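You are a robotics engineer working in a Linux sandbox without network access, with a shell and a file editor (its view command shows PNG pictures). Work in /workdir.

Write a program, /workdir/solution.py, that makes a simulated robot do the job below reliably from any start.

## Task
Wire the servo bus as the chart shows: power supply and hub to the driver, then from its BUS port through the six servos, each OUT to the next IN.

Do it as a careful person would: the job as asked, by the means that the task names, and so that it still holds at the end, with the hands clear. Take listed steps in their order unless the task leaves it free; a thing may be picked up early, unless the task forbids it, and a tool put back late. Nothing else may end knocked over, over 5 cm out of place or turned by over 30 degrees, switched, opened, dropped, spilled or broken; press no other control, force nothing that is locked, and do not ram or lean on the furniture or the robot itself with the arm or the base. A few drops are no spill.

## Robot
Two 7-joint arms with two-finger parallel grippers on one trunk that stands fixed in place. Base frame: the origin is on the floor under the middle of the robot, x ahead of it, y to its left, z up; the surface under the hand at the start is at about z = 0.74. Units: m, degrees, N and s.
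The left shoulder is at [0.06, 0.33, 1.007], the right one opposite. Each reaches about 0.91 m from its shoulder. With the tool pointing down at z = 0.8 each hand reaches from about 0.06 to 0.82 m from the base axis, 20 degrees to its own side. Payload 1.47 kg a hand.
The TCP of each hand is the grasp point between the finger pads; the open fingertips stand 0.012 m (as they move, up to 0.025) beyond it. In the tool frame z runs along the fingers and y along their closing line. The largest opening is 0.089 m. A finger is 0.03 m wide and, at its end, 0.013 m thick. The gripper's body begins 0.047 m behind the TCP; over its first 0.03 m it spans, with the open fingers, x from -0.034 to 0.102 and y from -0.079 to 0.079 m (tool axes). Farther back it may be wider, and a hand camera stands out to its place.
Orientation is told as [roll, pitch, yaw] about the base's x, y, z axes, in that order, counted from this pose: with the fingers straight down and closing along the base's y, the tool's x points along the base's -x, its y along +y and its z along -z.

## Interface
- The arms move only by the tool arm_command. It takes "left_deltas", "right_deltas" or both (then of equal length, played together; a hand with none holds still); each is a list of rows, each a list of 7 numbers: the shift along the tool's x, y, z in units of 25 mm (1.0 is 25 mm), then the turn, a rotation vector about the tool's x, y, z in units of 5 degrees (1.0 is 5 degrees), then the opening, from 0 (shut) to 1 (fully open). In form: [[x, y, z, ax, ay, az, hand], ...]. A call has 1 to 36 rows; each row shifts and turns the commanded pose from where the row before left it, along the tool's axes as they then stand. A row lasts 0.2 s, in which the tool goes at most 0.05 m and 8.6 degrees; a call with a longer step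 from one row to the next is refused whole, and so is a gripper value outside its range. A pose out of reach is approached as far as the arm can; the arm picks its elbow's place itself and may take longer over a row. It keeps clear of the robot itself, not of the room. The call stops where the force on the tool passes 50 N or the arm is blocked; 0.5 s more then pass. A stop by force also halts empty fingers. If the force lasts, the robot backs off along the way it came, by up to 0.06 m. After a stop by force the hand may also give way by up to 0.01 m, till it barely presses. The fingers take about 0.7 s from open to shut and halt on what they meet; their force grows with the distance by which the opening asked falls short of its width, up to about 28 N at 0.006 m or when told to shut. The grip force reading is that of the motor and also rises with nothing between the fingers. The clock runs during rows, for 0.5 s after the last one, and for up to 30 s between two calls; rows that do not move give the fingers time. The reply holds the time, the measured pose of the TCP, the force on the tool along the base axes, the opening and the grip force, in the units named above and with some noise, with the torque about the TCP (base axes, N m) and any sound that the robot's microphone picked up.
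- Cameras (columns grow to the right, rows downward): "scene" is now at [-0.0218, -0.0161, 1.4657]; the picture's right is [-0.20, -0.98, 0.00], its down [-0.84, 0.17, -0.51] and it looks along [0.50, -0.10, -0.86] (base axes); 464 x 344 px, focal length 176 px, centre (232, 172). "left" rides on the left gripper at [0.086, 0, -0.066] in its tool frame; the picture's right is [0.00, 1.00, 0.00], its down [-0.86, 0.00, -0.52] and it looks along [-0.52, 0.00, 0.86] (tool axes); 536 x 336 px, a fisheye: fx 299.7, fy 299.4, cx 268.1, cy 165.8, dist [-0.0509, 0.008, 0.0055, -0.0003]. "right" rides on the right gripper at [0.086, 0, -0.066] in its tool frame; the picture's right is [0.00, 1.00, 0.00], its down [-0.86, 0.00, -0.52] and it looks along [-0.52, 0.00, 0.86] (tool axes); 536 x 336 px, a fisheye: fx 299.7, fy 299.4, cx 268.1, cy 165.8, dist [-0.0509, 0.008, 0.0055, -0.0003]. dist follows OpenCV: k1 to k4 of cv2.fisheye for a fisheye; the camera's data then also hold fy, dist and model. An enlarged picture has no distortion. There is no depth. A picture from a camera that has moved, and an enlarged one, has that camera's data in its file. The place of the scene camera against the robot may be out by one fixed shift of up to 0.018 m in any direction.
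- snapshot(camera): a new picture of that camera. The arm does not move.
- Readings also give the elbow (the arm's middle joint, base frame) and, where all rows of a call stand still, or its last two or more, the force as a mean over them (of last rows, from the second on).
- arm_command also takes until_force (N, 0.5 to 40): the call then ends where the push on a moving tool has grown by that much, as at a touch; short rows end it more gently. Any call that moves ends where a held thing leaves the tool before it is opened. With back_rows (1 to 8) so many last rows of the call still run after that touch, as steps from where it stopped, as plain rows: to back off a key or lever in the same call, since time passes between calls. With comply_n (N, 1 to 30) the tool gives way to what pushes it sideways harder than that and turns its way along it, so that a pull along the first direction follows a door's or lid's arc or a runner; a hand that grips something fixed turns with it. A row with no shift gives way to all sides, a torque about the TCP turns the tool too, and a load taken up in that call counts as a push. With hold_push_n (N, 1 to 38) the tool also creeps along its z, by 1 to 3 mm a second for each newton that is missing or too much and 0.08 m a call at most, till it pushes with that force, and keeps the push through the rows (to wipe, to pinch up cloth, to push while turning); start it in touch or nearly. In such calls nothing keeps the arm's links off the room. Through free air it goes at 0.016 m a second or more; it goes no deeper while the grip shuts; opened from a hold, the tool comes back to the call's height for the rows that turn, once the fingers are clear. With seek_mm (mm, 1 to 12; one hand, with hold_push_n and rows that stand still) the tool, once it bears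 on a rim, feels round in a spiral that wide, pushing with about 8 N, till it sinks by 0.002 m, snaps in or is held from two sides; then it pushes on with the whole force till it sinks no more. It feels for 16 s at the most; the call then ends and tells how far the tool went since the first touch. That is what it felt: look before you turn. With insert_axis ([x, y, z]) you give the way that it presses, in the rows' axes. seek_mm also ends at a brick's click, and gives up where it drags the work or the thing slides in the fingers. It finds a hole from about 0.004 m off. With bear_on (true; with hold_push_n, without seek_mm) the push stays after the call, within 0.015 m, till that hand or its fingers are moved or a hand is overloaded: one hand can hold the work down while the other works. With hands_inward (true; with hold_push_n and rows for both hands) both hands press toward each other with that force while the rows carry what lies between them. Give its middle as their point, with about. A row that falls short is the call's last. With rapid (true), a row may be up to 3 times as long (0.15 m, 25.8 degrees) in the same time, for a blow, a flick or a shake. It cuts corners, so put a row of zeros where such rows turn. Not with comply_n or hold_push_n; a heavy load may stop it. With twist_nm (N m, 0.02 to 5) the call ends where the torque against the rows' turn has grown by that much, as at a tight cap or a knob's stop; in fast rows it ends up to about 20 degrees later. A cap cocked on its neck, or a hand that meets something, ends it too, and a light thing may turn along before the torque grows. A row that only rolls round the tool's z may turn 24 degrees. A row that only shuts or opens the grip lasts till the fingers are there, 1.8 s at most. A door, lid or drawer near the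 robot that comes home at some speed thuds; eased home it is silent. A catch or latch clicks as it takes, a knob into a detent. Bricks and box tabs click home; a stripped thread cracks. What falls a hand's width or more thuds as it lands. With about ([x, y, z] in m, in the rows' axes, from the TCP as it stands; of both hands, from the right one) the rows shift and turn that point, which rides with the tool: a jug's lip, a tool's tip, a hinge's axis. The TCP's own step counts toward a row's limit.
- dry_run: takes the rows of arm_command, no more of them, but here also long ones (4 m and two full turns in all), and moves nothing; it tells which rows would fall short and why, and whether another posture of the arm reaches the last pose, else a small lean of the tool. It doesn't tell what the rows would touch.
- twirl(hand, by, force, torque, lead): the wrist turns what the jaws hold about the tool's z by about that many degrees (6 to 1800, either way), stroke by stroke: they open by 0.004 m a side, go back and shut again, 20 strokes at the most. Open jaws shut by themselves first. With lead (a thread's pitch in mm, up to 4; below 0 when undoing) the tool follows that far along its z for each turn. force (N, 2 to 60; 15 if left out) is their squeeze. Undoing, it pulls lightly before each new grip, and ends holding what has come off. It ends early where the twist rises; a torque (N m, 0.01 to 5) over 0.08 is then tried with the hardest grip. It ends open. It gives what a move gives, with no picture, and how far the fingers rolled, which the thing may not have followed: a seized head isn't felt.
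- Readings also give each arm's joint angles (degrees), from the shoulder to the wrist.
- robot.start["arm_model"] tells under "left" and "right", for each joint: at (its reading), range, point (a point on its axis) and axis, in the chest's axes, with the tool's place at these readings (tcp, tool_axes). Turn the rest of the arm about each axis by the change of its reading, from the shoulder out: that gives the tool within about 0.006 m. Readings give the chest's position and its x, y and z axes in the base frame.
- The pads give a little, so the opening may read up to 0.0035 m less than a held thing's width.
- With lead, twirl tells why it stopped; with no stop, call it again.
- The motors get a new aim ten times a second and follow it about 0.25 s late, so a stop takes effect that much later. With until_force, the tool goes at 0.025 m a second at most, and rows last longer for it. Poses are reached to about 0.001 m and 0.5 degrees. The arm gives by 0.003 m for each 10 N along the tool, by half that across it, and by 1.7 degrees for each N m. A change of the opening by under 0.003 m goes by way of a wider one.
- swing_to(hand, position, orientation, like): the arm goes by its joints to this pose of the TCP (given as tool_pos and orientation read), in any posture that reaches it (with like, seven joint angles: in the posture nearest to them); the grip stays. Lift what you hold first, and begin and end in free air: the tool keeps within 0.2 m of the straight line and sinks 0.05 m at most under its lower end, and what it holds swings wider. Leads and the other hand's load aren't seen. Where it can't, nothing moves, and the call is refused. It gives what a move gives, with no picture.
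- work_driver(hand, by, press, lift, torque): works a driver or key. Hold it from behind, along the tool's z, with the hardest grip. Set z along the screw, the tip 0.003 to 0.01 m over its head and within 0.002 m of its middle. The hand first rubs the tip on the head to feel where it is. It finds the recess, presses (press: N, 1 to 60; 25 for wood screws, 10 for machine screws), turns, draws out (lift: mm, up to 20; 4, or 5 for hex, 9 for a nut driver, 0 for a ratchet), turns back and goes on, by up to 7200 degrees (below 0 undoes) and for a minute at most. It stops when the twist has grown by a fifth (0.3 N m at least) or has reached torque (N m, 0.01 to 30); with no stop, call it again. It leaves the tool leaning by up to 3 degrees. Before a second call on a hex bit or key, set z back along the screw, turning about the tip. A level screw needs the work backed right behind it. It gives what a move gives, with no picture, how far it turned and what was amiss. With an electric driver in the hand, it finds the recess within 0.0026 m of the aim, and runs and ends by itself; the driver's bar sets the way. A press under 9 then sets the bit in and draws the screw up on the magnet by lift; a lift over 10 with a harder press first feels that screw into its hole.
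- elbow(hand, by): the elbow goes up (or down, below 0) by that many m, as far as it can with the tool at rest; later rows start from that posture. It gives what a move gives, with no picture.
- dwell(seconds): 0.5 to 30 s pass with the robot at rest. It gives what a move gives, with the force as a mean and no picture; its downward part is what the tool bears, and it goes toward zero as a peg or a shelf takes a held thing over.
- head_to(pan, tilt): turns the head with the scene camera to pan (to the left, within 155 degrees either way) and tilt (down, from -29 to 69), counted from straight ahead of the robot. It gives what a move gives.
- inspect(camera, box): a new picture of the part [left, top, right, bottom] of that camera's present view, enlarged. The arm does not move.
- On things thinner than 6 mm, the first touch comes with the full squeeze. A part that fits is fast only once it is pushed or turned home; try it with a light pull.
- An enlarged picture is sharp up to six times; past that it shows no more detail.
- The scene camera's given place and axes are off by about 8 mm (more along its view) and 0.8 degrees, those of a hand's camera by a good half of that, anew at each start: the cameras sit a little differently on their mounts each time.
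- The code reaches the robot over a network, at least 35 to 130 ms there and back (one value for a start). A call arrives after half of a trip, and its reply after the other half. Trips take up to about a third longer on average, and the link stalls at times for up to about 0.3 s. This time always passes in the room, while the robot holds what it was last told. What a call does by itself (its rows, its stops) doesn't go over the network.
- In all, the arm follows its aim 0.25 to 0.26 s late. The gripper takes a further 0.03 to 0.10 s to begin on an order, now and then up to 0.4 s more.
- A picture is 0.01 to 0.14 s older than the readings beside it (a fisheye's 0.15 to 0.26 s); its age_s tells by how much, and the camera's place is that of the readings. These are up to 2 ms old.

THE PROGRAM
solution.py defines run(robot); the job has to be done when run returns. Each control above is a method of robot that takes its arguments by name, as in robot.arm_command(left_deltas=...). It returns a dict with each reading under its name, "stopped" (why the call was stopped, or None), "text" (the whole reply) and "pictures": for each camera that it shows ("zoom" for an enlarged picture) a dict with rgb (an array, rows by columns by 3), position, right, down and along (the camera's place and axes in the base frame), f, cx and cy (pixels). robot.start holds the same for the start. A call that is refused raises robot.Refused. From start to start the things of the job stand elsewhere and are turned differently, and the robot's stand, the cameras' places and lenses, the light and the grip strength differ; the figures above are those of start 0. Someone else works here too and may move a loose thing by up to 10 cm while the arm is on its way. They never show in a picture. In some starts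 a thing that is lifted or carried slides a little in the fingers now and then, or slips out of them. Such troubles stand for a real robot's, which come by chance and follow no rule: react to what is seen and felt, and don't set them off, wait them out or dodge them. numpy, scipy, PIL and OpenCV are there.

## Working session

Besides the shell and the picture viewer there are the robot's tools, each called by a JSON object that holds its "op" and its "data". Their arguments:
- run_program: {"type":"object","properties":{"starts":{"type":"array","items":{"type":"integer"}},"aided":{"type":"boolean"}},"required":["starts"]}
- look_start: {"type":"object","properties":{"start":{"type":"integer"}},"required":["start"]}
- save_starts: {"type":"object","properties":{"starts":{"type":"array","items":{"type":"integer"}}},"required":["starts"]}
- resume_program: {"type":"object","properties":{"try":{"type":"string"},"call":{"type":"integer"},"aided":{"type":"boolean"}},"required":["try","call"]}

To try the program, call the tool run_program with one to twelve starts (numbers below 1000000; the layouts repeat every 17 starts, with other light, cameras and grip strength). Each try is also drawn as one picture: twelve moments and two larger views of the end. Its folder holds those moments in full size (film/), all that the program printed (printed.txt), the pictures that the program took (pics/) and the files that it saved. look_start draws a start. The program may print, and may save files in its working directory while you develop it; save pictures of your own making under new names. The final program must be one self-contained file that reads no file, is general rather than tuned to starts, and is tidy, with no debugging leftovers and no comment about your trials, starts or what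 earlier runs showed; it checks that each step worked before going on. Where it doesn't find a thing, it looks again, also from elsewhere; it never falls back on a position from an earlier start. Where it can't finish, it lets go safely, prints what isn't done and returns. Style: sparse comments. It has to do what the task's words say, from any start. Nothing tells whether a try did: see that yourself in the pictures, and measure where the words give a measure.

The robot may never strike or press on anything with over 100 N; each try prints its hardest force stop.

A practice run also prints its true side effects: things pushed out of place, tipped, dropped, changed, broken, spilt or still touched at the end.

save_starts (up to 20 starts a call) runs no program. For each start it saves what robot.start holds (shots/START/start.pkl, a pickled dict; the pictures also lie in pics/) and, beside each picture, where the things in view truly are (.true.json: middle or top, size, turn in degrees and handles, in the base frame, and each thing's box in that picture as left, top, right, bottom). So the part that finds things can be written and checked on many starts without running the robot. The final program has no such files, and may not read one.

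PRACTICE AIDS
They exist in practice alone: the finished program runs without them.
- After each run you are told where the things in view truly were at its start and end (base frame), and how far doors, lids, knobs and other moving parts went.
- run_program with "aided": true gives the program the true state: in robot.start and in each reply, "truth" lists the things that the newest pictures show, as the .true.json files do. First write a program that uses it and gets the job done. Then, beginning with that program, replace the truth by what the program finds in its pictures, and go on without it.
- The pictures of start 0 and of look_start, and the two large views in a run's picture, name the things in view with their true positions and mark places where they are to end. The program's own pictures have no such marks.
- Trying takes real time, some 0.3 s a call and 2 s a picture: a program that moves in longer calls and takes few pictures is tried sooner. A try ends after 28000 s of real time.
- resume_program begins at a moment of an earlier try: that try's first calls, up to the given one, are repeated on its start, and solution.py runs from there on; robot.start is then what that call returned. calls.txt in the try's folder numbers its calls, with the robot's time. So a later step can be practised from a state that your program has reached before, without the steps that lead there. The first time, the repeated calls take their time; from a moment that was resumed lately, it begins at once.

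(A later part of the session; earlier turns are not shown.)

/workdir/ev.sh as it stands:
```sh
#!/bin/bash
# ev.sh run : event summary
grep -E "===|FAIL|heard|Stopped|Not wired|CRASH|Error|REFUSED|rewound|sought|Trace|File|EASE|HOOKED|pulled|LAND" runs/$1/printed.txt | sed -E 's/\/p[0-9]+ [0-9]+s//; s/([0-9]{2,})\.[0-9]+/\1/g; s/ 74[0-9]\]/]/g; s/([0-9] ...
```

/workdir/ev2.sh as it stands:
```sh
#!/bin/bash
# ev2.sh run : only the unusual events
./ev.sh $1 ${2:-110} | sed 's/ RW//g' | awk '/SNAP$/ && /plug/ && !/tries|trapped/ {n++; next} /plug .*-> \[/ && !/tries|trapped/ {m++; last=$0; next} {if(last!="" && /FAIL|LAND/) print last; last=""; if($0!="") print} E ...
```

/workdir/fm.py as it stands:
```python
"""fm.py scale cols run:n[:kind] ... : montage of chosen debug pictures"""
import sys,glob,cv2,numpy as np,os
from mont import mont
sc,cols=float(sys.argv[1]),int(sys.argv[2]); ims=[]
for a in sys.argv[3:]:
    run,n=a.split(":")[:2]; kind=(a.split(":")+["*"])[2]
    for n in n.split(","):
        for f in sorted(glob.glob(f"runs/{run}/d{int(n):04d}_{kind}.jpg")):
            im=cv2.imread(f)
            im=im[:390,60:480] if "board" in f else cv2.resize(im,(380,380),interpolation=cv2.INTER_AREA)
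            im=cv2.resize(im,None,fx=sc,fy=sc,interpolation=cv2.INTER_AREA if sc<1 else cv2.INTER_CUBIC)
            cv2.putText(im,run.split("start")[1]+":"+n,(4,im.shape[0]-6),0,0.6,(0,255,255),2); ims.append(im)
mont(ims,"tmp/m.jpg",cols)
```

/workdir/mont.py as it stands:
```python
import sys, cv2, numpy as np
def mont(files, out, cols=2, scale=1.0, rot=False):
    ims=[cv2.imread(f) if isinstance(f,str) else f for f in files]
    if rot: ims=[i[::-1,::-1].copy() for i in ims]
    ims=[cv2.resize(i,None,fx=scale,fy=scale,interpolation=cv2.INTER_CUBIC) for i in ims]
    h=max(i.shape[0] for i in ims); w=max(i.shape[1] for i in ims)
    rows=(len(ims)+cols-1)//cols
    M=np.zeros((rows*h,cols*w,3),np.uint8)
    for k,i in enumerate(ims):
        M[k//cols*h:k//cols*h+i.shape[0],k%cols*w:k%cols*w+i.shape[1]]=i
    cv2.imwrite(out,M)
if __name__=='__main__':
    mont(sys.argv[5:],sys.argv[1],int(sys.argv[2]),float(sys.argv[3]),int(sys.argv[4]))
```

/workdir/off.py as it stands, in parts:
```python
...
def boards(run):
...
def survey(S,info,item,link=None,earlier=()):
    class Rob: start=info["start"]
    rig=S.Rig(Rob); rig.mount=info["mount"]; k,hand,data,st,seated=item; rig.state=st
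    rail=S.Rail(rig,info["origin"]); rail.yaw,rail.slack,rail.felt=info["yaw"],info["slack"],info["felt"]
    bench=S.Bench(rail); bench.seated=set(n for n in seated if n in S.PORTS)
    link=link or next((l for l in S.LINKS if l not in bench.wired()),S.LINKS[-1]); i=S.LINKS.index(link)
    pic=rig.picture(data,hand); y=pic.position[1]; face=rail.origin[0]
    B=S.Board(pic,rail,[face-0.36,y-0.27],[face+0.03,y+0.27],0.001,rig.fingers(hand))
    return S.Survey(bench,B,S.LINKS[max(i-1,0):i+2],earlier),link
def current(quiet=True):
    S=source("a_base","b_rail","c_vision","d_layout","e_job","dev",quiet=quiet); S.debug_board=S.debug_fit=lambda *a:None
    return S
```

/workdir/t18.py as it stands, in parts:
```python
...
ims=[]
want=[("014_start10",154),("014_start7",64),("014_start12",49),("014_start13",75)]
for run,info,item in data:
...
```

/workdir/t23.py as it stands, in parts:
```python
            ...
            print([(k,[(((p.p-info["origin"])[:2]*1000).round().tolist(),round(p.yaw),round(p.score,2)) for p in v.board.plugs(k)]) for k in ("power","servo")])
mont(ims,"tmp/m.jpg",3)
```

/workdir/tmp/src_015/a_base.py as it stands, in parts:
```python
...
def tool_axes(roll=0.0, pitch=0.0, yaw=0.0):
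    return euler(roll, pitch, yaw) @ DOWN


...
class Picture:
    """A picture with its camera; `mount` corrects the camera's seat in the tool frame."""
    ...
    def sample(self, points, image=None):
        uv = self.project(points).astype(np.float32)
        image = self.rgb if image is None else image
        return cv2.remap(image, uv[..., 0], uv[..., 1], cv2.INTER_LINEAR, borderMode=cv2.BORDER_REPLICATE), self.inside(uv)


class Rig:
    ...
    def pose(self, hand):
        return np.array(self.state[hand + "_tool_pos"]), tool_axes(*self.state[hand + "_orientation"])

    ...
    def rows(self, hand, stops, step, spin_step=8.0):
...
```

{"op": "run_program", "data": {"starts": [17,18,19,20,21,22,23,27,29,31,32,33]}}

```text
start 17: the program ran to its end; ended at 1142 s after 569 calls; force stops 0; side effects: none; picture: runs/015_start17/film.png
truly, at the start (base frame, m): power lead middle [0.383, 0.282, 0.743]; power plug middle [0.474, 0.279, 0.746], turned -107.0 degrees; power plug middle [0.46, 0.233, 0.746], turned -107.0 degrees; usb lead middle [0.406, 0.162, 0.743]; usb plug middle [0.494, 0.185, 0.746], turned -91.0 degrees; usb plug middle [0.494, 0.137, 0.746], turned -91.0 degrees; servo lead middle [0.368, 0.125, 0.744]; servo plug middle [0.434, 0.157, 0.746], turned -83.0 degrees; servo plug middle [0.438, 0.108, 0.746], turned -83.0 degrees; servo lead middle [0.43, -0.034, 0.743]; servo plug middle [0.487, -0.025, 0.746], turned -80.0 degrees; servo plug middle [0.496, -0.072, 0.746], turned -80.0 degrees; servo lead middle [0.334, -0.085, 0.743]; servo plug middle [0.393, -0.042, 0.746], turned -73.0 degrees; servo plug middle [0.407, -0.088, 0.746], turned -73.0 degrees; servo lead middle [0.279, -0.169, 0.743]
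truly, at the end (base frame, m): power lead middle [0.434, 0.247, 0.757]; power plug middle [0.514, 0.32, 0.774], turned -90.0 degrees; power plug middle [0.514, 0.175, 0.774], turned -90.0 degrees; usb lead middle [0.43, 0.188, 0.758]; usb plug middle [0.514, 0.24, 0.774], turned -90.0 degrees; usb plug middle [0.514, 0.135, 0.774], turned -90.0 degrees; servo lead middle [0.445, 0.062, 0.766]; servo plug middle [0.512, 0.095, 0.774], turned -90.0 degrees; servo plug middle [0.513, 0.029, 0.774], turned -90.0 degrees; servo lead middle [0.452, -0.007, 0.77]; servo plug middle [0.513, 0.001, 0.774], turned -90.0 degrees; servo plug middle [0.512, -0.059, 0.774], turned -91.0 degrees; servo lead middle [0.445, -0.118, 0.765]; servo plug middle [0.512, -0.087, 0.774], turned -90.0 degrees; servo plug middle [0.512, -0.147, 0.775], turned -90.0 degrees; servo lead middle [0.444, -0.205, 0.767]

start 18: the program ran to its end; ended at 997 s after 504 calls; force stops 0; side effects: none; picture: runs/015_start18/film.png
truly, at the start (base frame, m): power lead middle [0.488, 0.15, 0.743]; power plug middle [0.579, 0.159, 0.746], turned -99.0 degrees; power plug middle [0.571, 0.112, 0.746], turned -99.0 degrees; usb lead middle [0.562, 0.144, 0.743]; usb plug middle [0.646, 0.163, 0.746], turned -83.0 degrees; usb plug middle [0.652, 0.116, 0.746], turned -83.0 degrees; servo lead middle [0.618, 0.016, 0.743]; servo plug middle [0.681, 0.053, 0.746], turned -78.0 degrees; servo plug middle [0.691, 0.006, 0.746], turned -78.0 degrees; servo lead middle [0.623, -0.115, 0.743]; servo plug middle [0.677, -0.067, 0.746], turned -69.0 degrees; servo plug middle [0.696, -0.111, 0.746], turned -67.0 degrees; servo lead middle [0.552, -0.078, 0.743]; servo plug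 middle [0.62, -0.052, 0.746], turned -88.0 degrees; servo plug middle [0.622, -0.1, 0.746], turned -88.0 degrees; servo lead middle [0.592, -0.258, 0.743]
truly, at the end (base frame, m): power lead middle [0.634, 0.197, 0.758]; power plug middle [0.714, 0.27, 0.774], turned -90.0 degrees; power plug middle [0.713, 0.125, 0.774], turned -90.0 degrees; usb lead middle [0.632, 0.148, 0.758]; usb plug middle [0.714, 0.189, 0.774], turned -90.0 degrees; usb plug middle [0.714, 0.084, 0.774], turned -90.0 degrees; servo lead middle [0.644, 0.012, 0.769]; servo plug middle [0.712, 0.044, 0.774], turned -90.0 degrees; servo plug middle [0.712, -0.021, 0.774], turned -90.0 degrees; servo lead middle [0.644, -0.079, 0.769]; servo plug middle [0.712, -0.049, 0.774], turned -90.0 degrees; servo plug middle [0.712, -0.109, 0.774], turned -90.0 degrees; servo lead middle [0.644, -0.254, 0.767]; servo plug middle [0.712, -0.225, 0.774], turned -90.0 degrees; servo plug middle [0.712, -0.285, 0.774], turned -90.0 degrees; servo lead middle [0.644, -0.167, 0.768]

start 19: the program ran to its end; ended at 1029 s after 513 calls; force stops 0; side effects: none; picture: runs/015_start19/film.png
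truly, at the start (base frame, m): power lead middle [0.308, 0.293, 0.743]; power plug middle [0.397, 0.313, 0.746], turned -93.0 degrees; power plug middle [0.395, 0.265, 0.746], turned -93.0 degrees; usb lead middle [0.33, 0.114, 0.743]; usb plug middle [0.389, 0.183, 0.746], turned -56.0 degrees; usb plug middle [0.416, 0.144, 0.746], turned -56.0 degrees; servo lead middle [0.422, 0.148, 0.743]; servo plug middle [0.487, 0.18, 0.746], turned -83.0 degrees; servo plug middle [0.494, 0.133, 0.746], turned -82.0 degrees; servo lead middle [0.352, -0.012, 0.743]; servo plug middle [0.422, 0.005, 0.746], turned -96.0 degrees; servo plug middle [0.417, -0.043, 0.746], turned -96.0 degrees; servo lead middle [0.382, -0.177, 0.743]; servo plug middle [0.432, -0.124, 0.746], turned -63.0 degrees; servo plug middle [0.454, -0.167, 0.746], turned -63.0 degrees; servo lead middle [0.31, -0.237, 0.743]
truly, at the end (base frame, m): power lead middle [0.434, 0.197, 0.759]; power plug middle [0.514, 0.27, 0.774], turned -90.0 degrees; power plug middle [0.513, 0.125, 0.775], turned -90.0 degrees; usb lead middle [0.429, 0.137, 0.76]; usb plug middle [0.513, 0.19, 0.774], turned -90.0 degrees; usb plug middle [0.513, 0.085, 0.774], turned -90.0 degrees; servo lead middle [0.447, 0.006, 0.762]; servo plug middle [0.512, 0.045, 0.774], turned -90.0 degrees; servo plug middle [0.513, -0.021, 0.774], turned -90.0 degrees; servo lead middle [0.444, -0.167, 0.77]; servo plug middle [0.512, -0.137, 0.774], turned -90.0 degrees; servo plug middle [0.512, -0.197, 0.774], turned -90.0 degrees; servo lead middle [0.444, -0.081, 0.768]; servo plug middle [0.512, -0.049, 0.774], turned -90.0 degrees; servo plug middle [0.512, -0.109, 0.774], turned -90.0 degrees; servo lead middle [0.444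, -0.257, 0.767]

start 20: the program ran to its end; ended at 1015 s after 523 calls; force stops 0; side effects: none; picture: runs/015_start20/film.png
truly, at the start (base frame, m): power lead middle [0.381, 0.249, 0.743]; power plug middle [0.467, 0.277, 0.746], turned -87.0 degrees; power plug middle [0.469, 0.229, 0.746], turned -87.0 degrees; usb lead middle [0.418, 0.124, 0.743]; usb plug middle [0.505, 0.152, 0.746], turned -88.0 degrees; usb plug middle [0.506, 0.104, 0.746], turned -87.0 degrees; servo lead middle [0.383, 0.083, 0.744]; servo plug middle [0.451, 0.112, 0.746], turned -87.0 degrees; servo plug middle [0.453, 0.062, 0.746], turned -85.0 degrees; servo lead middle [0.469, 0.029, 0.743]; servo plug middle [0.534, 0.06, 0.746], turned -83.0 degrees; servo plug middle [0.54, 0.013, 0.746], turned -83.0 degrees; servo lead middle [0.457, -0.16, 0.743]; servo plug middle [0.516, -0.117, 0.746], turned -73.0 degrees; servo plug middle [0.53, -0.163, 0.746], turned -73.0 degrees; servo lead middle [0.407, -0.289, 0.743]
truly, at the end (base frame, m): power lead middle [0.484, 0.147, 0.758]; power plug middle [0.564, 0.22, 0.774], turned -90.0 degrees; power plug middle [0.564, 0.075, 0.774], turned -90.0 degrees; usb lead middle [0.48, 0.09, 0.758]; usb plug middle [0.564, 0.14, 0.774], turned -90.0 degrees; usb plug middle [0.564, 0.035, 0.774], turned -90.0 degrees; servo lead middle [0.494, -0.482, 0.766]; servo plug middle [0.562, -0.451, 0.774], turned -90.0 degrees; servo plug middle [0.562, -0.511, 0.774], turned -90.0 degrees; servo lead middle [0.494, -0.038, 0.768]; servo plug middle [0.563, -0.005, 0.774], turned -90.0 degrees; servo plug middle [0.562, -0.071, 0.775], turned -90.0 degrees; servo lead middle [0.494, -0.129, 0.768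]; servo plug middle [0.562, -0.099, 0.774], turned -90.0 degrees; servo plug middle [0.562, -0.159, 0.774], turned -90.0 degrees; servo lead middle [0.494, -0.217, 0.767]

start 21: the program ran to its end; ended at 910 s after 457 calls; force stops 0; side effects: none; picture: runs/015_start21/film.png
truly, at the start (base frame, m): power lead middle [0.602, 0.381, 0.743]; power plug middle [0.671, 0.439, 0.746], turned -65.0 degrees; power plug middle [0.692, 0.396, 0.746], turned -65.0 degrees; usb lead middle [0.514, 0.297, 0.743]; usb plug middle [0.596, 0.337, 0.746], turned -79.0 degrees; usb plug middle [0.605, 0.29, 0.746], turned -79.0 degrees; servo lead middle [0.621, 0.276, 0.743]; servo plug middle [0.681, 0.322, 0.746], turned -98.0 degrees; servo plug middle [0.675, 0.275, 0.746], turned -98.0 degrees; servo lead middle [0.568, 0.12, 0.743]; servo plug middle [0.637, 0.142, 0.746], turned -91.0 degrees; servo plug middle [0.636, 0.094, 0.746], turned -91.0 degrees; servo lead middle [0.566, 0.05, 0.743]; servo plug middle [0.638, 0.059, 0.746], turned -102.0 degrees; servo plug middle [0.628, 0.012, 0.746], turned -102.0 degrees; servo lead middle [0.585, -0.058, 0.743]
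truly, at the end (base frame, m): power lead middle [0.634, 0.348, 0.756]; power plug middle [0.714, 0.42, 0.773], turned -90.0 degrees; power plug middle [0.713, 0.275, 0.773], turned -90.0 degrees; usb lead middle [0.629, 0.288, 0.758]; usb plug middle [0.714, 0.34, 0.774], turned -90.0 degrees; usb plug middle [0.714, 0.235, 0.774], turned -90.0 degrees; servo lead middle [0.657, -0.308, 0.768]; servo plug middle [0.712, -0.251, 0.774], turned -90.0 degrees; servo plug middle [0.712, -0.311, 0.774], turned -90.0 degrees; servo lead middle [0.644, 0.163, 0.767]; servo plug middle [0.712, 0.195, 0.774], turned -90.0 degrees; servo plug middle [0.712, 0.129, 0.774], turned -91.0 degrees; servo lead middle [0.644, 0.071, 0.767]; servo plug middle [0.712, 0.101, 0.774], turned -90.0 degrees; servo plug middle [0.713, 0.041, 0.774], turned -90.0 degrees; servo lead middle [0.644, -0.017, 0.768]

start 22: the program ran to its end; ended at 909 s after 474 calls; force stops 0; side effects: none; picture: runs/015_start22/film.png
truly, at the start (base frame, m): power lead middle [0.485, 0.279, 0.743]; power plug middle [0.572, 0.302, 0.746], turned -91.0 degrees; power plug middle [0.572, 0.254, 0.746], turned -91.0 degrees; usb lead middle [0.488, 0.186, 0.743]; usb plug middle [0.573, 0.218, 0.746], turned -85.0 degrees; usb plug middle [0.577, 0.17, 0.746], turned -85.0 degrees; servo lead middle [0.496, 0.087, 0.743]; servo plug middle [0.554, 0.13, 0.746], turned -72.0 degrees; servo plug middle [0.569, 0.085, 0.746], turned -72.0 degrees; servo lead middle [0.566, 0.085, 0.743]; servo plug middle [0.63, 0.12, 0.746], turned -80.0 degrees; servo plug middle [0.638, 0.072, 0.746], turned -80.0 degrees; servo lead middle [0.579, -0.148, 0.743]; servo plug middle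 [0.641, -0.111, 0.746], turned -78.0 degrees; servo plug middle [0.651, -0.158, 0.746], turned -78.0 degrees; servo lead middle [0.436, -0.133, 0.743]
truly, at the end (base frame, m): power lead middle [0.584, 0.247, 0.757]; power plug middle [0.664, 0.32, 0.774], turned -90.0 degrees; power plug middle [0.664, 0.175, 0.774], turned -90.0 degrees; usb lead middle [0.58, 0.187, 0.758]; usb plug middle [0.664, 0.24, 0.774], turned -90.0 degrees; usb plug middle [0.664, 0.135, 0.774], turned -90.0 degrees; servo lead middle [0.594, -0.028, 0.766]; servo plug middle [0.663, 0.0, 0.774], turned -90.0 degrees; servo plug middle [0.663, -0.059, 0.774], turned -90.0 degrees; servo lead middle [0.595, 0.065, 0.765]; servo plug middle [0.663, 0.095, 0.774], turned -90.0 degrees; servo plug middle [0.663, 0.028, 0.774], turned -90.0 degrees; servo lead middle [0.594, -0.117, 0.769]; servo plug middle [0.661, -0.087, 0.775], turned -90.0 degrees; servo plug middle [0.662, -0.147, 0.774], turned -90.0 degrees; servo lead middle [0.594, -0.205, 0.768]

start 23: the program ran to its end; ended at 941 s after 468 calls; force stops 0; side effects: none; picture: runs/015_start23/film.png
truly, at the start (base frame, m): power lead middle [0.514, 0.336, 0.743]; power plug middle [0.604, 0.325, 0.746], turned -112.0 degrees; power plug middle [0.586, 0.28, 0.746], turned -112.0 degrees; usb lead middle [0.511, 0.149, 0.743]; usb plug middle [0.593, 0.187, 0.746], turned -81.0 degrees; usb plug middle [0.601, 0.14, 0.746], turned -81.0 degrees; servo lead middle [0.576, 0.046, 0.743]; servo plug middle [0.644, 0.074, 0.746], turned -86.0 degrees; servo plug middle [0.647, 0.026, 0.746], turned -86.0 degrees; servo lead middle [0.565, -0.04, 0.743]; servo plug middle [0.637, -0.028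, 0.746], turned -100.0 degrees; servo plug middle [0.629, -0.076, 0.746], turned -100.0 degrees; servo lead middle [0.433, -0.139, 0.743]; servo plug middle [0.488, -0.091, 0.746], turned -68.0 degrees; servo plug middle [0.506, -0.136, 0.746], turned -68.0 degrees; servo lead middle [0.523, -0.239, 0.743]
truly, at the end (base frame, m): power lead middle [0.584, 0.197, 0.758]; power plug middle [0.664, 0.27, 0.774], turned -90.0 degrees; power plug middle [0.663, 0.125, 0.775], turned -90.0 degrees; usb lead middle [0.58, 0.138, 0.758]; usb plug middle [0.664, 0.19, 0.774], turned -90.0 degrees; usb plug middle [0.664, 0.085, 0.774], turned -90.0 degrees; servo lead middle [0.594, 0.009, 0.767]; servo plug middle [0.662, 0.044, 0.774], turned -90.0 degrees; servo plug middle [0.662, -0.022, 0.774], turned -87.0 degrees; servo lead middle [0.594, -0.079, 0.767]; servo plug middle [0.662, -0.049, 0.774], turned -90.0 degrees; servo plug middle [0.662, -0.109, 0.774], turned -90.0 degrees; servo lead middle [0.594, -0.343, 0.768]; servo plug middle [0.662, -0.313, 0.774], turned -90.0 degrees; servo plug middle [0.662, -0.373, 0.774], turned -90.0 degrees; servo lead middle [0.594, -0.167, 0.768]

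start 27: the program ran to its end; ended at 957 s after 477 calls; force stops 0; side effects: none; picture: runs/015_start27/film.png
truly, at the start (base frame, m): power lead middle [0.392, 0.299, 0.743]; power plug middle [0.481, 0.282, 0.746], turned -117.0 degrees; power plug middle [0.459, 0.239, 0.746], turned -117.0 degrees; usb lead middle [0.413, -0.002, 0.743]; usb plug middle [0.496, 0.031, 0.746], turned -85.0 degrees; usb plug middle [0.505, -0.016, 0.746], turned -85.0 degrees; servo lead middle [0.345, 0.029, 0.744]; servo plug middle [0.41, 0.06, 0.746], turned -84.0 degrees; servo plug middle [0.416, 0.012, 0.746], turned -83.0 degrees; servo lead middle [0.435, -0.123, 0.743]; servo plug middle [0.506, -0.105, 0.746], turned -94.0 degrees; servo plug middle [0.502, -0.153, 0.746], turned -94.0 degrees; servo lead middle [0.376, -0.104, 0.743]; servo plug middle [0.447, -0.117, 0.746], turned -120.0 degrees; servo plug middle [0.424, -0.16, 0.746], turned -120.0 degrees; servo lead middle [0.304, -0.228, 0.743]
truly, at the end (base frame, m): power lead middle [0.434, 0.147, 0.759]; power plug middle [0.514, 0.22, 0.774], turned -90.0 degrees; power plug middle [0.513, 0.075, 0.774], turned -90.0 degrees; usb lead middle [0.429, 0.087, 0.76]; usb plug middle [0.514, 0.14, 0.774], turned -90.0 degrees; usb plug middle [0.513, 0.035, 0.774], turned -90.0 degrees; servo lead middle [0.444, -0.481, 0.769]; servo plug middle [0.512, -0.451, 0.774], turned -90.0 degrees; servo plug middle [0.512, -0.511, 0.774], turned -90.0 degrees; servo lead middle [0.445, -0.04, 0.765]; servo plug middle [0.512, -0.006, 0.774], turned -90.0 degrees; servo plug middle [0.512, -0.071, 0.774], turned -90.0 degrees; servo lead middle [0.445, -0.128, 0.762]; servo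 plug middle [0.512, -0.099, 0.774], turned -90.0 degrees; servo plug middle [0.512, -0.159, 0.773], turned -90.0 degrees; servo lead middle [0.444, -0.216, 0.767]

start 29: the program ran to its end; ended at 862 s after 445 calls; force stops 0; side effects: none; picture: runs/015_start29/film.png
truly, at the start (base frame, m): power lead middle [0.34, 0.183, 0.743]; power plug middle [0.429, 0.203, 0.746], turned -93.0 degrees; power plug middle [0.427, 0.155, 0.746], turned -93.0 degrees; usb lead middle [0.337, 0.072, 0.743]; usb plug middle [0.42, 0.107, 0.746], turned -83.0 degrees; usb plug middle [0.428, 0.058, 0.746], turned -83.0 degrees; servo lead middle [0.452, 0.069, 0.743]; servo plug middle [0.497, 0.126, 0.746], turned -57.0 degrees; servo plug middle [0.523, 0.086, 0.746], turned -57.0 degrees; servo lead middle [0.347, -0.034, 0.743]; servo plug middle [0.406, 0.009, 0.746], turned -72.0 degrees; servo plug middle [0.42, -0.037, 0.746], turned -72.0 degrees; servo lead middle [0.447, -0.126, 0.743]; servo plug middle [0.514, -0.097, 0.746], turned -86.0 degrees; servo plug middle [0.518, -0.145, 0.746], turned -86.0 degrees; servo lead middle [0.37, -0.268, 0.743]
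truly, at the end (base frame, m): power lead middle [0.484, 0.197, 0.76]; power plug middle [0.564, 0.27, 0.775], turned -90.0 degrees; power plug middle [0.563, 0.125, 0.774], turned -90.0 degrees; usb lead middle [0.479, 0.137, 0.759]; usb plug middle [0.564, 0.19, 0.774], turned -90.0 degrees; usb plug middle [0.564, 0.085, 0.774], turned -90.0 degrees; servo lead middle [0.495, 0.013, 0.768]; servo plug middle [0.563, 0.045, 0.774], turned -90.0 degrees; servo plug middle [0.562, -0.021, 0.774], turned -90.0 degrees; servo lead middle [0.494, -0.431, 0.767]; servo plug middle [0.562, -0.401, 0.774], turned -90.0 degrees; servo plug middle [0.562, -0.461, 0.774], turned -90.0 degrees; servo lead middle [0.494, -0.079, 0.769]; servo plug middle [0.562, -0.049, 0.775], turned -90.0 degrees; servo plug middle [0.562, -0.109, 0.774], turned -90.0 degrees; servo lead middle [0.494, -0.255, 0.767]

start 31: the program ran to its end; ended at 1109 s after 540 calls; force stops 0; side effects: none; picture: runs/015_start31/film.png
truly, at the start (base frame, m): power lead middle [0.538, 0.251, 0.743]; power plug middle [0.627, 0.267, 0.746], turned -95.0 degrees; power plug middle [0.623, 0.22, 0.746], turned -95.0 degrees; usb lead middle [0.573, 0.111, 0.743]; usb plug middle [0.638, 0.174, 0.746], turned -61.0 degrees; usb plug middle [0.662, 0.132, 0.746], turned -61.0 degrees; servo lead middle [0.564, 0.042, 0.743]; servo plug middle [0.628, 0.072, 0.746], turned -82.0 degrees; servo plug middle [0.635, 0.039, 0.746], turned -74.0 degrees; servo lead middle [0.605, -0.03, 0.743]; servo plug middle [0.677, -0.026, 0.746], turned -106.0 degrees; servo plug middle [0.664, -0.072, 0.746], turned -106.0 degrees; servo lead middle [0.52, -0.113, 0.743]; servo plug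 middle [0.592, -0.124, 0.746], turned -118.0 degrees; servo plug middle [0.569, -0.166, 0.746], turned -118.0 degrees; servo lead middle [0.621, -0.276, 0.743]
truly, at the end (base frame, m): power lead middle [0.634, 0.197, 0.759]; power plug middle [0.714, 0.27, 0.774], turned -90.0 degrees; power plug middle [0.714, 0.125, 0.774], turned -90.0 degrees; usb lead middle [0.63, 0.142, 0.759]; usb plug middle [0.713, 0.189, 0.774], turned -90.0 degrees; usb plug middle [0.714, 0.084, 0.774], turned -90.0 degrees; servo lead middle [0.644, -0.08, 0.767]; servo plug middle [0.712, -0.05, 0.774], turned -90.0 degrees; servo plug middle [0.712, -0.109, 0.774], turned -90.0 degrees; servo lead middle [0.644, 0.013, 0.768]; servo plug middle [0.712, 0.044, 0.775], turned -90.0 degrees; servo plug middle [0.712, -0.021, 0.774], turned -92.0 degrees; servo lead middle [0.644, -0.255, 0.769]; servo plug middle [0.712, -0.225, 0.775], turned -90.0 degrees; servo plug middle [0.712, -0.285, 0.774], turned -90.0 degrees; servo lead middle [0.645, -0.17, 0.766]

start 32: the program ran to its end; ended at 1006 s after 520 calls; force stops 0; side effects: none; picture: runs/015_start32/film.png
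truly, at the start (base frame, m): power lead middle [0.339, 0.235, 0.743]; power plug middle [0.429, 0.251, 0.746], turned -95.0 degrees; power plug middle [0.425, 0.203, 0.746], turned -95.0 degrees; usb lead middle [0.465, 0.19, 0.743]; usb plug middle [0.556, 0.19, 0.746], turned -105.0 degrees; usb plug middle [0.544, 0.144, 0.746], turned -105.0 degrees; servo lead middle [0.452, 0.101, 0.743]; servo plug middle [0.523, 0.087, 0.746], turned -120.0 degrees; servo plug middle [0.499, 0.045, 0.746], turned -120.0 degrees; servo lead middle [0.484, -0.129, 0.743]; servo plug middle [0.533, -0.076, 0.746], turned -61.0 degrees; servo plug middle [0.556, -0.118, 0.746], turned -61.0 degrees; servo lead middle [0.341, -0.119, 0.743]; servo plug middle [0.411, -0.1, 0.746], turned -94.0 degrees; servo plug middle [0.408, -0.148, 0.746], turned -94.0 degrees; servo lead middle [0.419, -0.196, 0.743]
truly, at the end (base frame, m): power lead middle [0.484, 0.197, 0.757]; power plug middle [0.564, 0.27, 0.774], turned -90.0 degrees; power plug middle [0.564, 0.125, 0.774], turned -90.0 degrees; usb lead middle [0.48, 0.14, 0.758]; usb plug middle [0.564, 0.19, 0.774], turned -90.0 degrees; usb plug middle [0.564, 0.085, 0.774], turned -90.0 degrees; servo lead middle [0.495, 0.012, 0.767]; servo plug middle [0.563, 0.045, 0.774], turned -90.0 degrees; servo plug middle [0.562, -0.021, 0.774], turned -90.0 degrees; servo lead middle [0.494, -0.079, 0.77]; servo plug middle [0.562, -0.049, 0.775], turned -90.0 degrees; servo plug middle [0.562, -0.109, 0.775], turned -90.0 degrees; servo lead middle [0.494, -0.342, 0.769]; servo plug middle [0.562, -0.313, 0.775], turned -90.0 degrees; servo plug middle [0.562, -0.373, 0.774], turned -91.0 degrees; servo lead middle [0.494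, -0.167, 0.77]

start 33: the program ran to its end; ended at 1031 s after 542 calls; force stops 0; side effects: none; picture: runs/015_start33/film.png
truly, at the start (base frame, m): power lead middle [0.529, 0.306, 0.743]; power plug middle [0.612, 0.343, 0.746], turned -81.0 degrees; power plug middle [0.619, 0.295, 0.746], turned -81.0 degrees; usb lead middle [0.609, 0.257, 0.742]; usb plug middle [0.703, 0.256, 0.746], turned -114.0 degrees; usb plug middle [0.684, 0.213, 0.746], turned -114.0 degrees; servo lead middle [0.633, 0.154, 0.743]; servo plug middle [0.706, 0.147, 0.746], turned -114.0 degrees; servo plug middle [0.686, 0.103, 0.746], turned -114.0 degrees; servo lead middle [0.622, -0.017, 0.743]; servo plug middle [0.67, 0.035, 0.746], turned -59.0 degrees; servo plug middle [0.695, -0.006, 0.746], turned -59.0 degrees; servo lead middle [0.525, -0.048, 0.743]; servo plug middle [0.598, -0.053, 0.746], turned -113.0 degrees; servo plug middle [0.579, -0.097, 0.746], turned -113.0 degrees; servo lead middle [0.608, -0.143, 0.743]
truly, at the end (base frame, m): power lead middle [0.634, 0.247, 0.759]; power plug middle [0.713, 0.32, 0.774], turned -90.0 degrees; power plug middle [0.713, 0.175, 0.775], turned -90.0 degrees; usb lead middle [0.63, 0.184, 0.759]; usb plug middle [0.714, 0.239, 0.774], turned -90.0 degrees; usb plug middle [0.713, 0.134, 0.774], turned -90.0 degrees; servo lead middle [0.645, -0.38, 0.763]; servo plug middle [0.712, -0.351, 0.774], turned -90.0 degrees; servo plug middle [0.712, -0.411, 0.773], turned -90.0 degrees; servo lead middle [0.645, 0.066, 0.768]; servo plug middle [0.713, 0.094, 0.774], turned -90.0 degrees; servo plug middle [0.712, 0.029, 0.774], turned -90.0 degrees; servo lead middle [0.644, -0.029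, 0.767]; servo plug middle [0.713, 0.0, 0.774], turned -90.0 degrees; servo plug middle [0.712, -0.059, 0.774], turned -90.0 degrees; servo lead middle [0.644, -0.117, 0.769]
```

```bash
cd /workdir; for r in runs/015_*; do echo "== $(basename $r)"; ./ev2.sh $(basename $r) 120; done
```

```text
== 015_start17
#133 plug [376 209] 24 -> [343 180] tries 1
#134 tow [376 209] 24 at [351 198] 22 by [-45 -17]
#169 plug [373 206] 24 -> [343 180] tries 2
#231 plug [374 206] 24 -> [343 204] trapped True tries 3
#232 tow [374 206] 24 at [341 192] 26 by [-43 -14]
#397 plug [385 -127] -4 -> [343 -135] trapped True
#398 tow [385 -127] -4 at [353 -124] -8 by [-42 4]
#407 plug [374 -195] -90 -> servo 3 IN
#412 LAND -0.0 SNAP
plain snaps 15 plain moves 11
== 015_start18
#155 plug [568 64] -72 -> driver USB
#161 stage [555 95] 0
#204 sought [7.9 -0.2 -1.1] stopped in row 3 (left hand): it sank and bears again, or is held from two sides; the comman
plain snaps 16 plain moves 8
== 015_start19
#240 plug [413 -19] 8 -> [367 -42] trapped True
#241 tow [413 -19] 8 at [385 -23] 3.3 by [-46 1]
#286 plug [416 -105] 18 -> [331 -181] trapped True
#287 tow [416 -105] 18 at [333 -121] 10 by [-85 -28]
plain snaps 16 plain moves 9
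== 015_start20
#372 plug [455 64] -6 -> [381 56] trapped True tries 1
#374 tow [455 64] -6 at [391 63] -3.0 by [-74 -8]
#392 plug [455 65] 0 -> [369 32] trapped True tries 2
plain snaps 16 plain moves 7
== 015_start21
plain snaps 16 plain moves 5
== 015_start22
#382 plug [571 -338] -62 -> servo 5 IN
#387 LAND -0.0 SNAP
plain snaps 15 plain moves 7
== 015_start23
#193 plug [609 -41] -8 -> [625 -78] trapped True
#194 tow [609 -41] -8 at [527 -24] -4 by [-128 23]
#203 plug [596 70] 54 -> driver BUS trapped True
#205 tow [596 70] 54 at [582 50] 54 by [-31 -29]
#380 plug [502 -395] -108 -> servo 5 IN
#385 LAND -0.0 SNAP
plain snaps 15 plain moves 6
== 015_start27
#132 plug [505 -9.8] -32 -> driver USB
#137 LAND -0.0
#140 FAIL take
#145 plug [504 -8.8] -32 -> driver USB tries 1
#146 tow [504 -8.8] -32 at [479 7.3] -34 by [-65 31]
#190 plug [450 -88] -14 -> [403 -103] trapped True
#192 tow [450 -88] -14 at [396 -74] -14 by [-71 9]
#203 plug [392 -59] 4 -> [343 -55] trapped True
#204 tow [392 -59] 4 at [364 -61] -1.3 by [-49 4]
plain snaps 16 plain moves 4
== 015_start29
plain snaps 16 plain moves 5
== 015_start31
#142 plug [574 87] -78 -> driver USB
#148 stage [555 107] 0
#261 plug [605 -103] -16 -> [555 -108] trapped True
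#262 tow [605 -103] -16 at [566 -92] -16 by [-50 7]
#271 plug [574 -151] -92 -> servo 2 IN
#276 LAND -0.0 SNAP
#313 plug [625 -186] 22 -> [579 -220] trapped True
#314 tow [625 -186] 22 at [597 -198] 18 by [-46 -22]
plain snaps 15 plain moves 8
== 015_start32
#90 plug [417 166] -16 -> [369 227]
#95 LAND 0.0
#97 LAND -0.0
#99 LAND 0.0
#101 FAIL take
#105 plug [417 166] -22 -> [369 227] tries 1
#106 tow [417 166] -22 at [359 195] -30 by [-48 61]
#112 plug [417 167] -20 -> [369 227] tries 2
#117 LAND 0.0
#119 LAND 0.0
#121 LAND -0.0
#123 FAIL take
#177 plug [417 166] -18 -> hub USB tries 3
#178 tow [417 166] -18 at [369 185] -34 by [-36 25]
#187 plug [378 186] -26 -> hub USB
#192 LAND -0.0 SNAP
#211 plug [405 120] -78 -> driver USB
#216 LAND -0.0
#218 LAND 0.0 SNAP
#393 plug [357 -233] 60 -> servo 4 OUT
#398 LAND 0.0 SNAP
plain snaps 13 plain moves 7
== 015_start33
#162 plug [635 83] 38 -> [555 25]
#167 LAND -0.0
#169 LAND -0.0
#178 FAIL take
#182 plug [643 111] 46 -> [543 7.5]
#187 LAND -0.0
#189 LAND -0.0
#191 LAND -0.0
#193 FAIL take
#197 plug [643 111] 46 -> [543 7.5] tries 1
#198 tow [643 111] 46 at [597 61] 48 by [-28 -32]
#207 plug [616 78] 46 -> [543 7.5]
#212 LAND 0.0
#215 FAIL take
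#219 plug [612 75] 46 -> [543 7.5] tries 1
#220 tow [612 75] 46 at [569 27] 44 by [-33 -32]
#229 plug [584 40] 42 -> [543 -4.4]
#234 LAND 0.0
#434 plug [545 -6.4] 2 -> [543 -335]
#439 LAND 0.0
#454 plug [541 -336] 2 -> servo 6 IN
#459 LAND 0.0 SNAP
#480 plug [675 -453] -100 -> servo 5 OUT
#481 tow [675 -453] -100 at [674 -389] -68 by [-36 66]
plain snaps 15 plain moves 8
```

```bash
cd /workdir && ls runs/015_start17 | grep -v '^d0' ; ls runs/015_start17/film; python3 -c "
from PIL import Image
print(Image.open('runs/015_start17/film.png').size)"
```

```text
calls.txt
film
film.png
fits.pkl
log.pkl
pics
printed.txt
solution.py
00_0s.png
01_37s.png
02_75s.png
03_130s.png
04_187s.png
05_267s.png
06_371s.png
07_526s.png
08_700s.png
09_865s.png
10_1012s.png
11_1142s.png
(1280, 1000)
```

View /workdir/runs/015_start33/film.png

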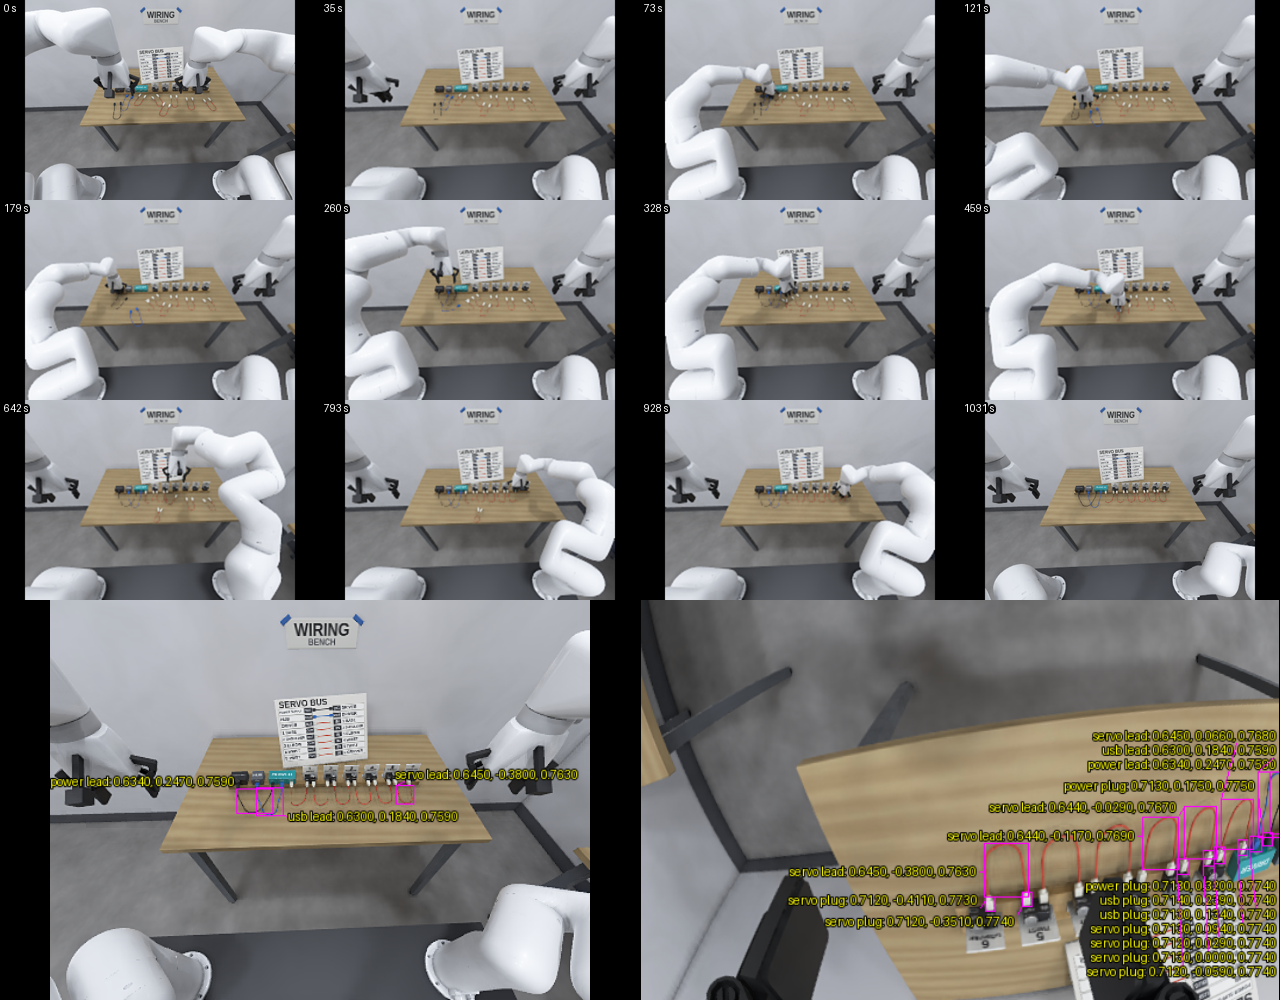

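```bash
cd /workdir && cat > endv.py <<'EOF'
"""endv.py runprefix: last overview of the rail per run, stitched from the final seat pictures"""
import sys,glob,cv2,numpy as np
from mont import mont
ims=[]
for r in sorted(glob.glob(f"runs/{sys.argv[1]}_*"),key=lambda r:int(r.split("start")[1])):
    im=cv2.imread(sorted(glob.glob(r+"/film/*.png"))[-1]); 
    f=im.astype(int); teal=(f[...,1]-f[...,2]>35)&(abs(f[...,0]-f[...,1])<25)
    v,u=np.median(np.argwhere(teal),0).astype(int); w=int(im.shape[1]/464*58)
    c=im[max(v-w//4,0):v+w*3//4,max(u-w,0):u+int(w*2.8)]
    c=cv2.resize(c,(760,200),interpolation=cv2.INTER_CUBIC); cv2.putText(c,r.split("start")[1],(4,194),0,0.7,(0,255,255),2); ims.append(c)
print(im.shape)
mont(ims,"tmp/m.jpg",2)
EOF
python3 endv.py 015
```

```text
(400, 640, 3)
```

View /workdir/tmp/m.jpg

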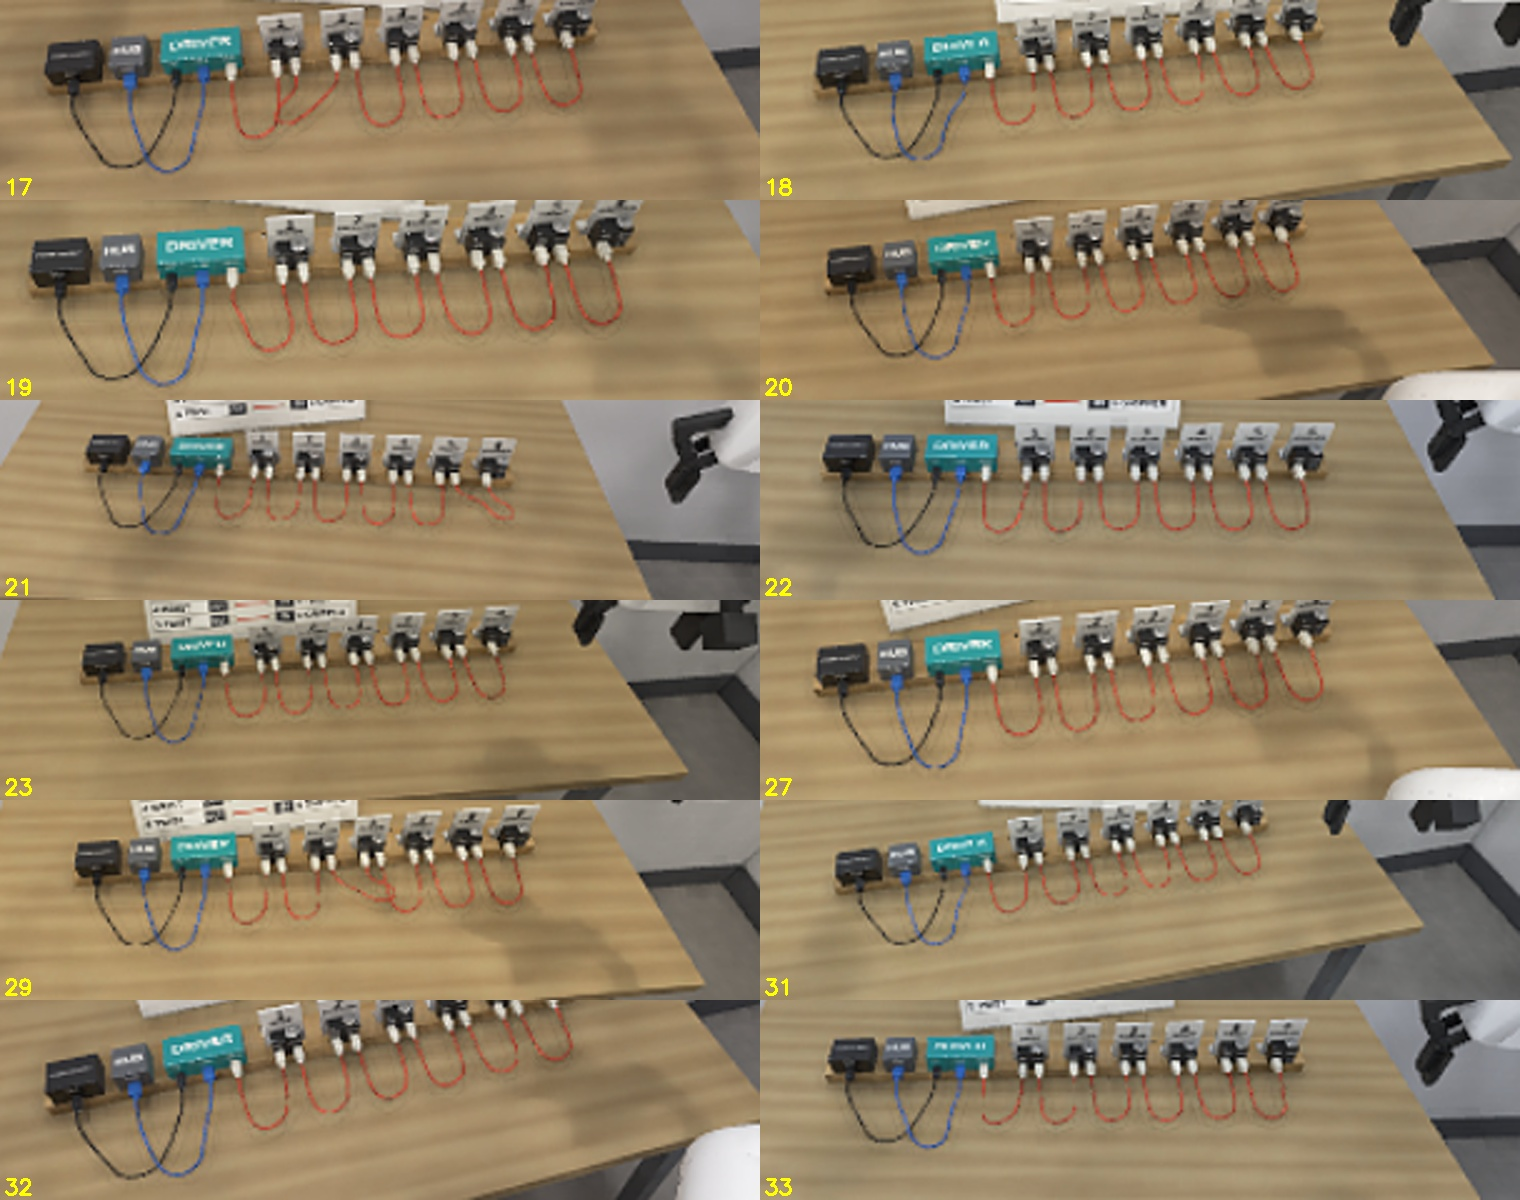

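```bash
cd /workdir && cat > t24.py <<'EOF'
from off import *
from mont import mont
S=current(); rows=[]
runs=["015_start17","015_start18","015_start19","015_start20","015_start21","015_start22","015_start23","014_start7","014_start8","014_start9","015_start27","014_start11","015_start29","014_start13","015_start31","015_start32","015_start33"]
for run in runs:
    info,items=boards(run); o=info["origin"]; row=[]
    for k in range(6):
        y=o[1]-0.12-0.088*k
        item=min(items,key=lambda it:abs(it[2]["position"][1]-y)); pic=S.Picture(item[2],S.tool_axes(*item[3][item[1]+"_orientation"]),info["mount"][item[1]])
        z,yy=np.mgrid[0.105:0.018:-0.0012,0.04:-0.04:-0.0008]
        row.append(pic.sample(np.stack([o[0]+0.025*np.clip((z-0.058)/0.004,0,1),y+yy,0.74+z],-1))[0][...,::-1])
    im=np.ascontiguousarray(np.hstack(row)); cv2.putText(im,run.split("start")[1],(2,68),0,0.5,(0,255,255),2); rows.append(im)
mont(rows,"tmp/m.jpg",2)
EOF
python3 t24.py
```

```text
(no output)
```

View /workdir/tmp/m.jpg

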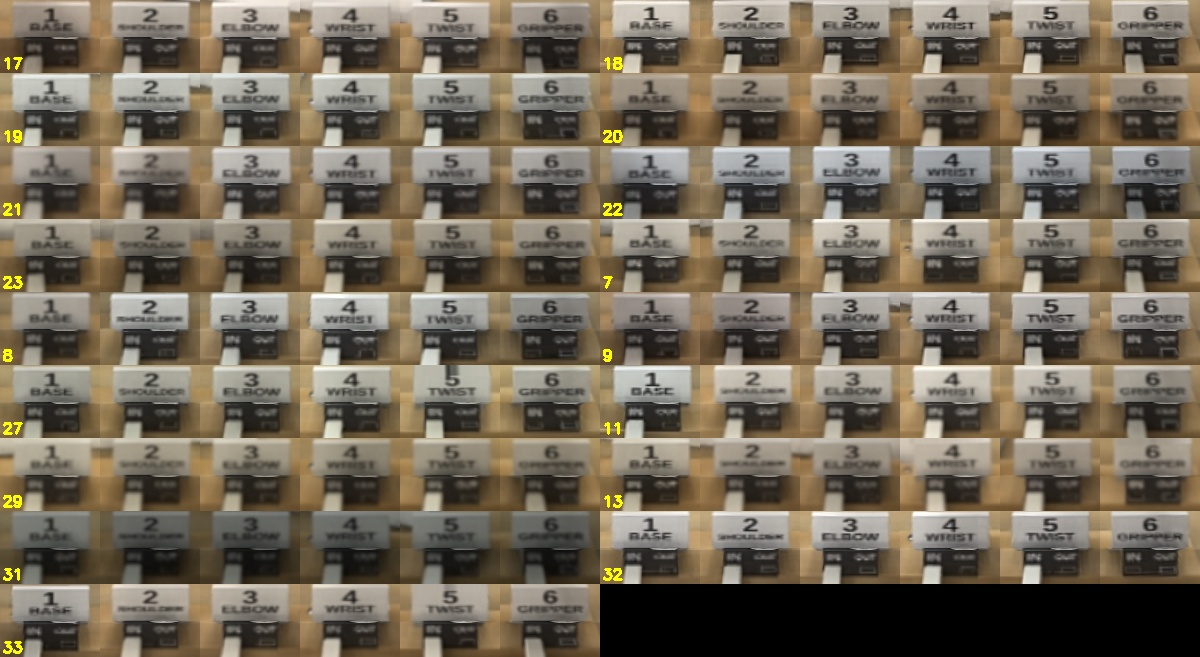

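```bash
cd /workdir && ./ev.sh 015_start17 | sed -n 1,22p | cut -c1-90; python3 fm.py 0.9 4 015_start17:49,118,133,169,231:board 015_start20:372,392:board 015_start32:90,112,177,187,211:board
```

```text
#49 plug [437 106] 6 -> [415 84] RW
#64 plug [416 82] -10 -> [427 36]
#77 plug [493 134] -4 -> [415 96]
#93 plug [493 183] -2 -> [343 180]
#107 plug [377 209] 24 -> [343 180]
#120 plug [383 203] 16 -> [343 180]
#133 plug [376 209] 24 -> [343 180] tries 1
#134 tow [376 209] 24 at [351 198] 22 by [-45 -17]
#143 plug [349 221] 42 -> [331 180]
#156 plug [363 212] 28 -> [343 180]
#169 plug [373 206] 24 -> [343 180] tries 2
#182 plug [470 277] -18 -> supply OUT SNAP
#199 plug [458 232] -28 -> driver DC SNAP
#216 plug [368 148] 52 -> [379 80]
#231 plug [374 206] 24 -> [343 204] trapped True tries 3
#232 tow [374 206] 24 at [341 192] 26 by [-43 -14]
#241 plug [332 195] 36 -> hub USB SNAP
#259 plug [413 113] -58 -> driver USB SNAP
#276 plug [400 43] 12 -> servo 1 IN SNAP RW
#295 plug [425 110] 64 -> driver BUS SNAP
#312 plug [391 -43] 16 -> [343 -41] RW
```

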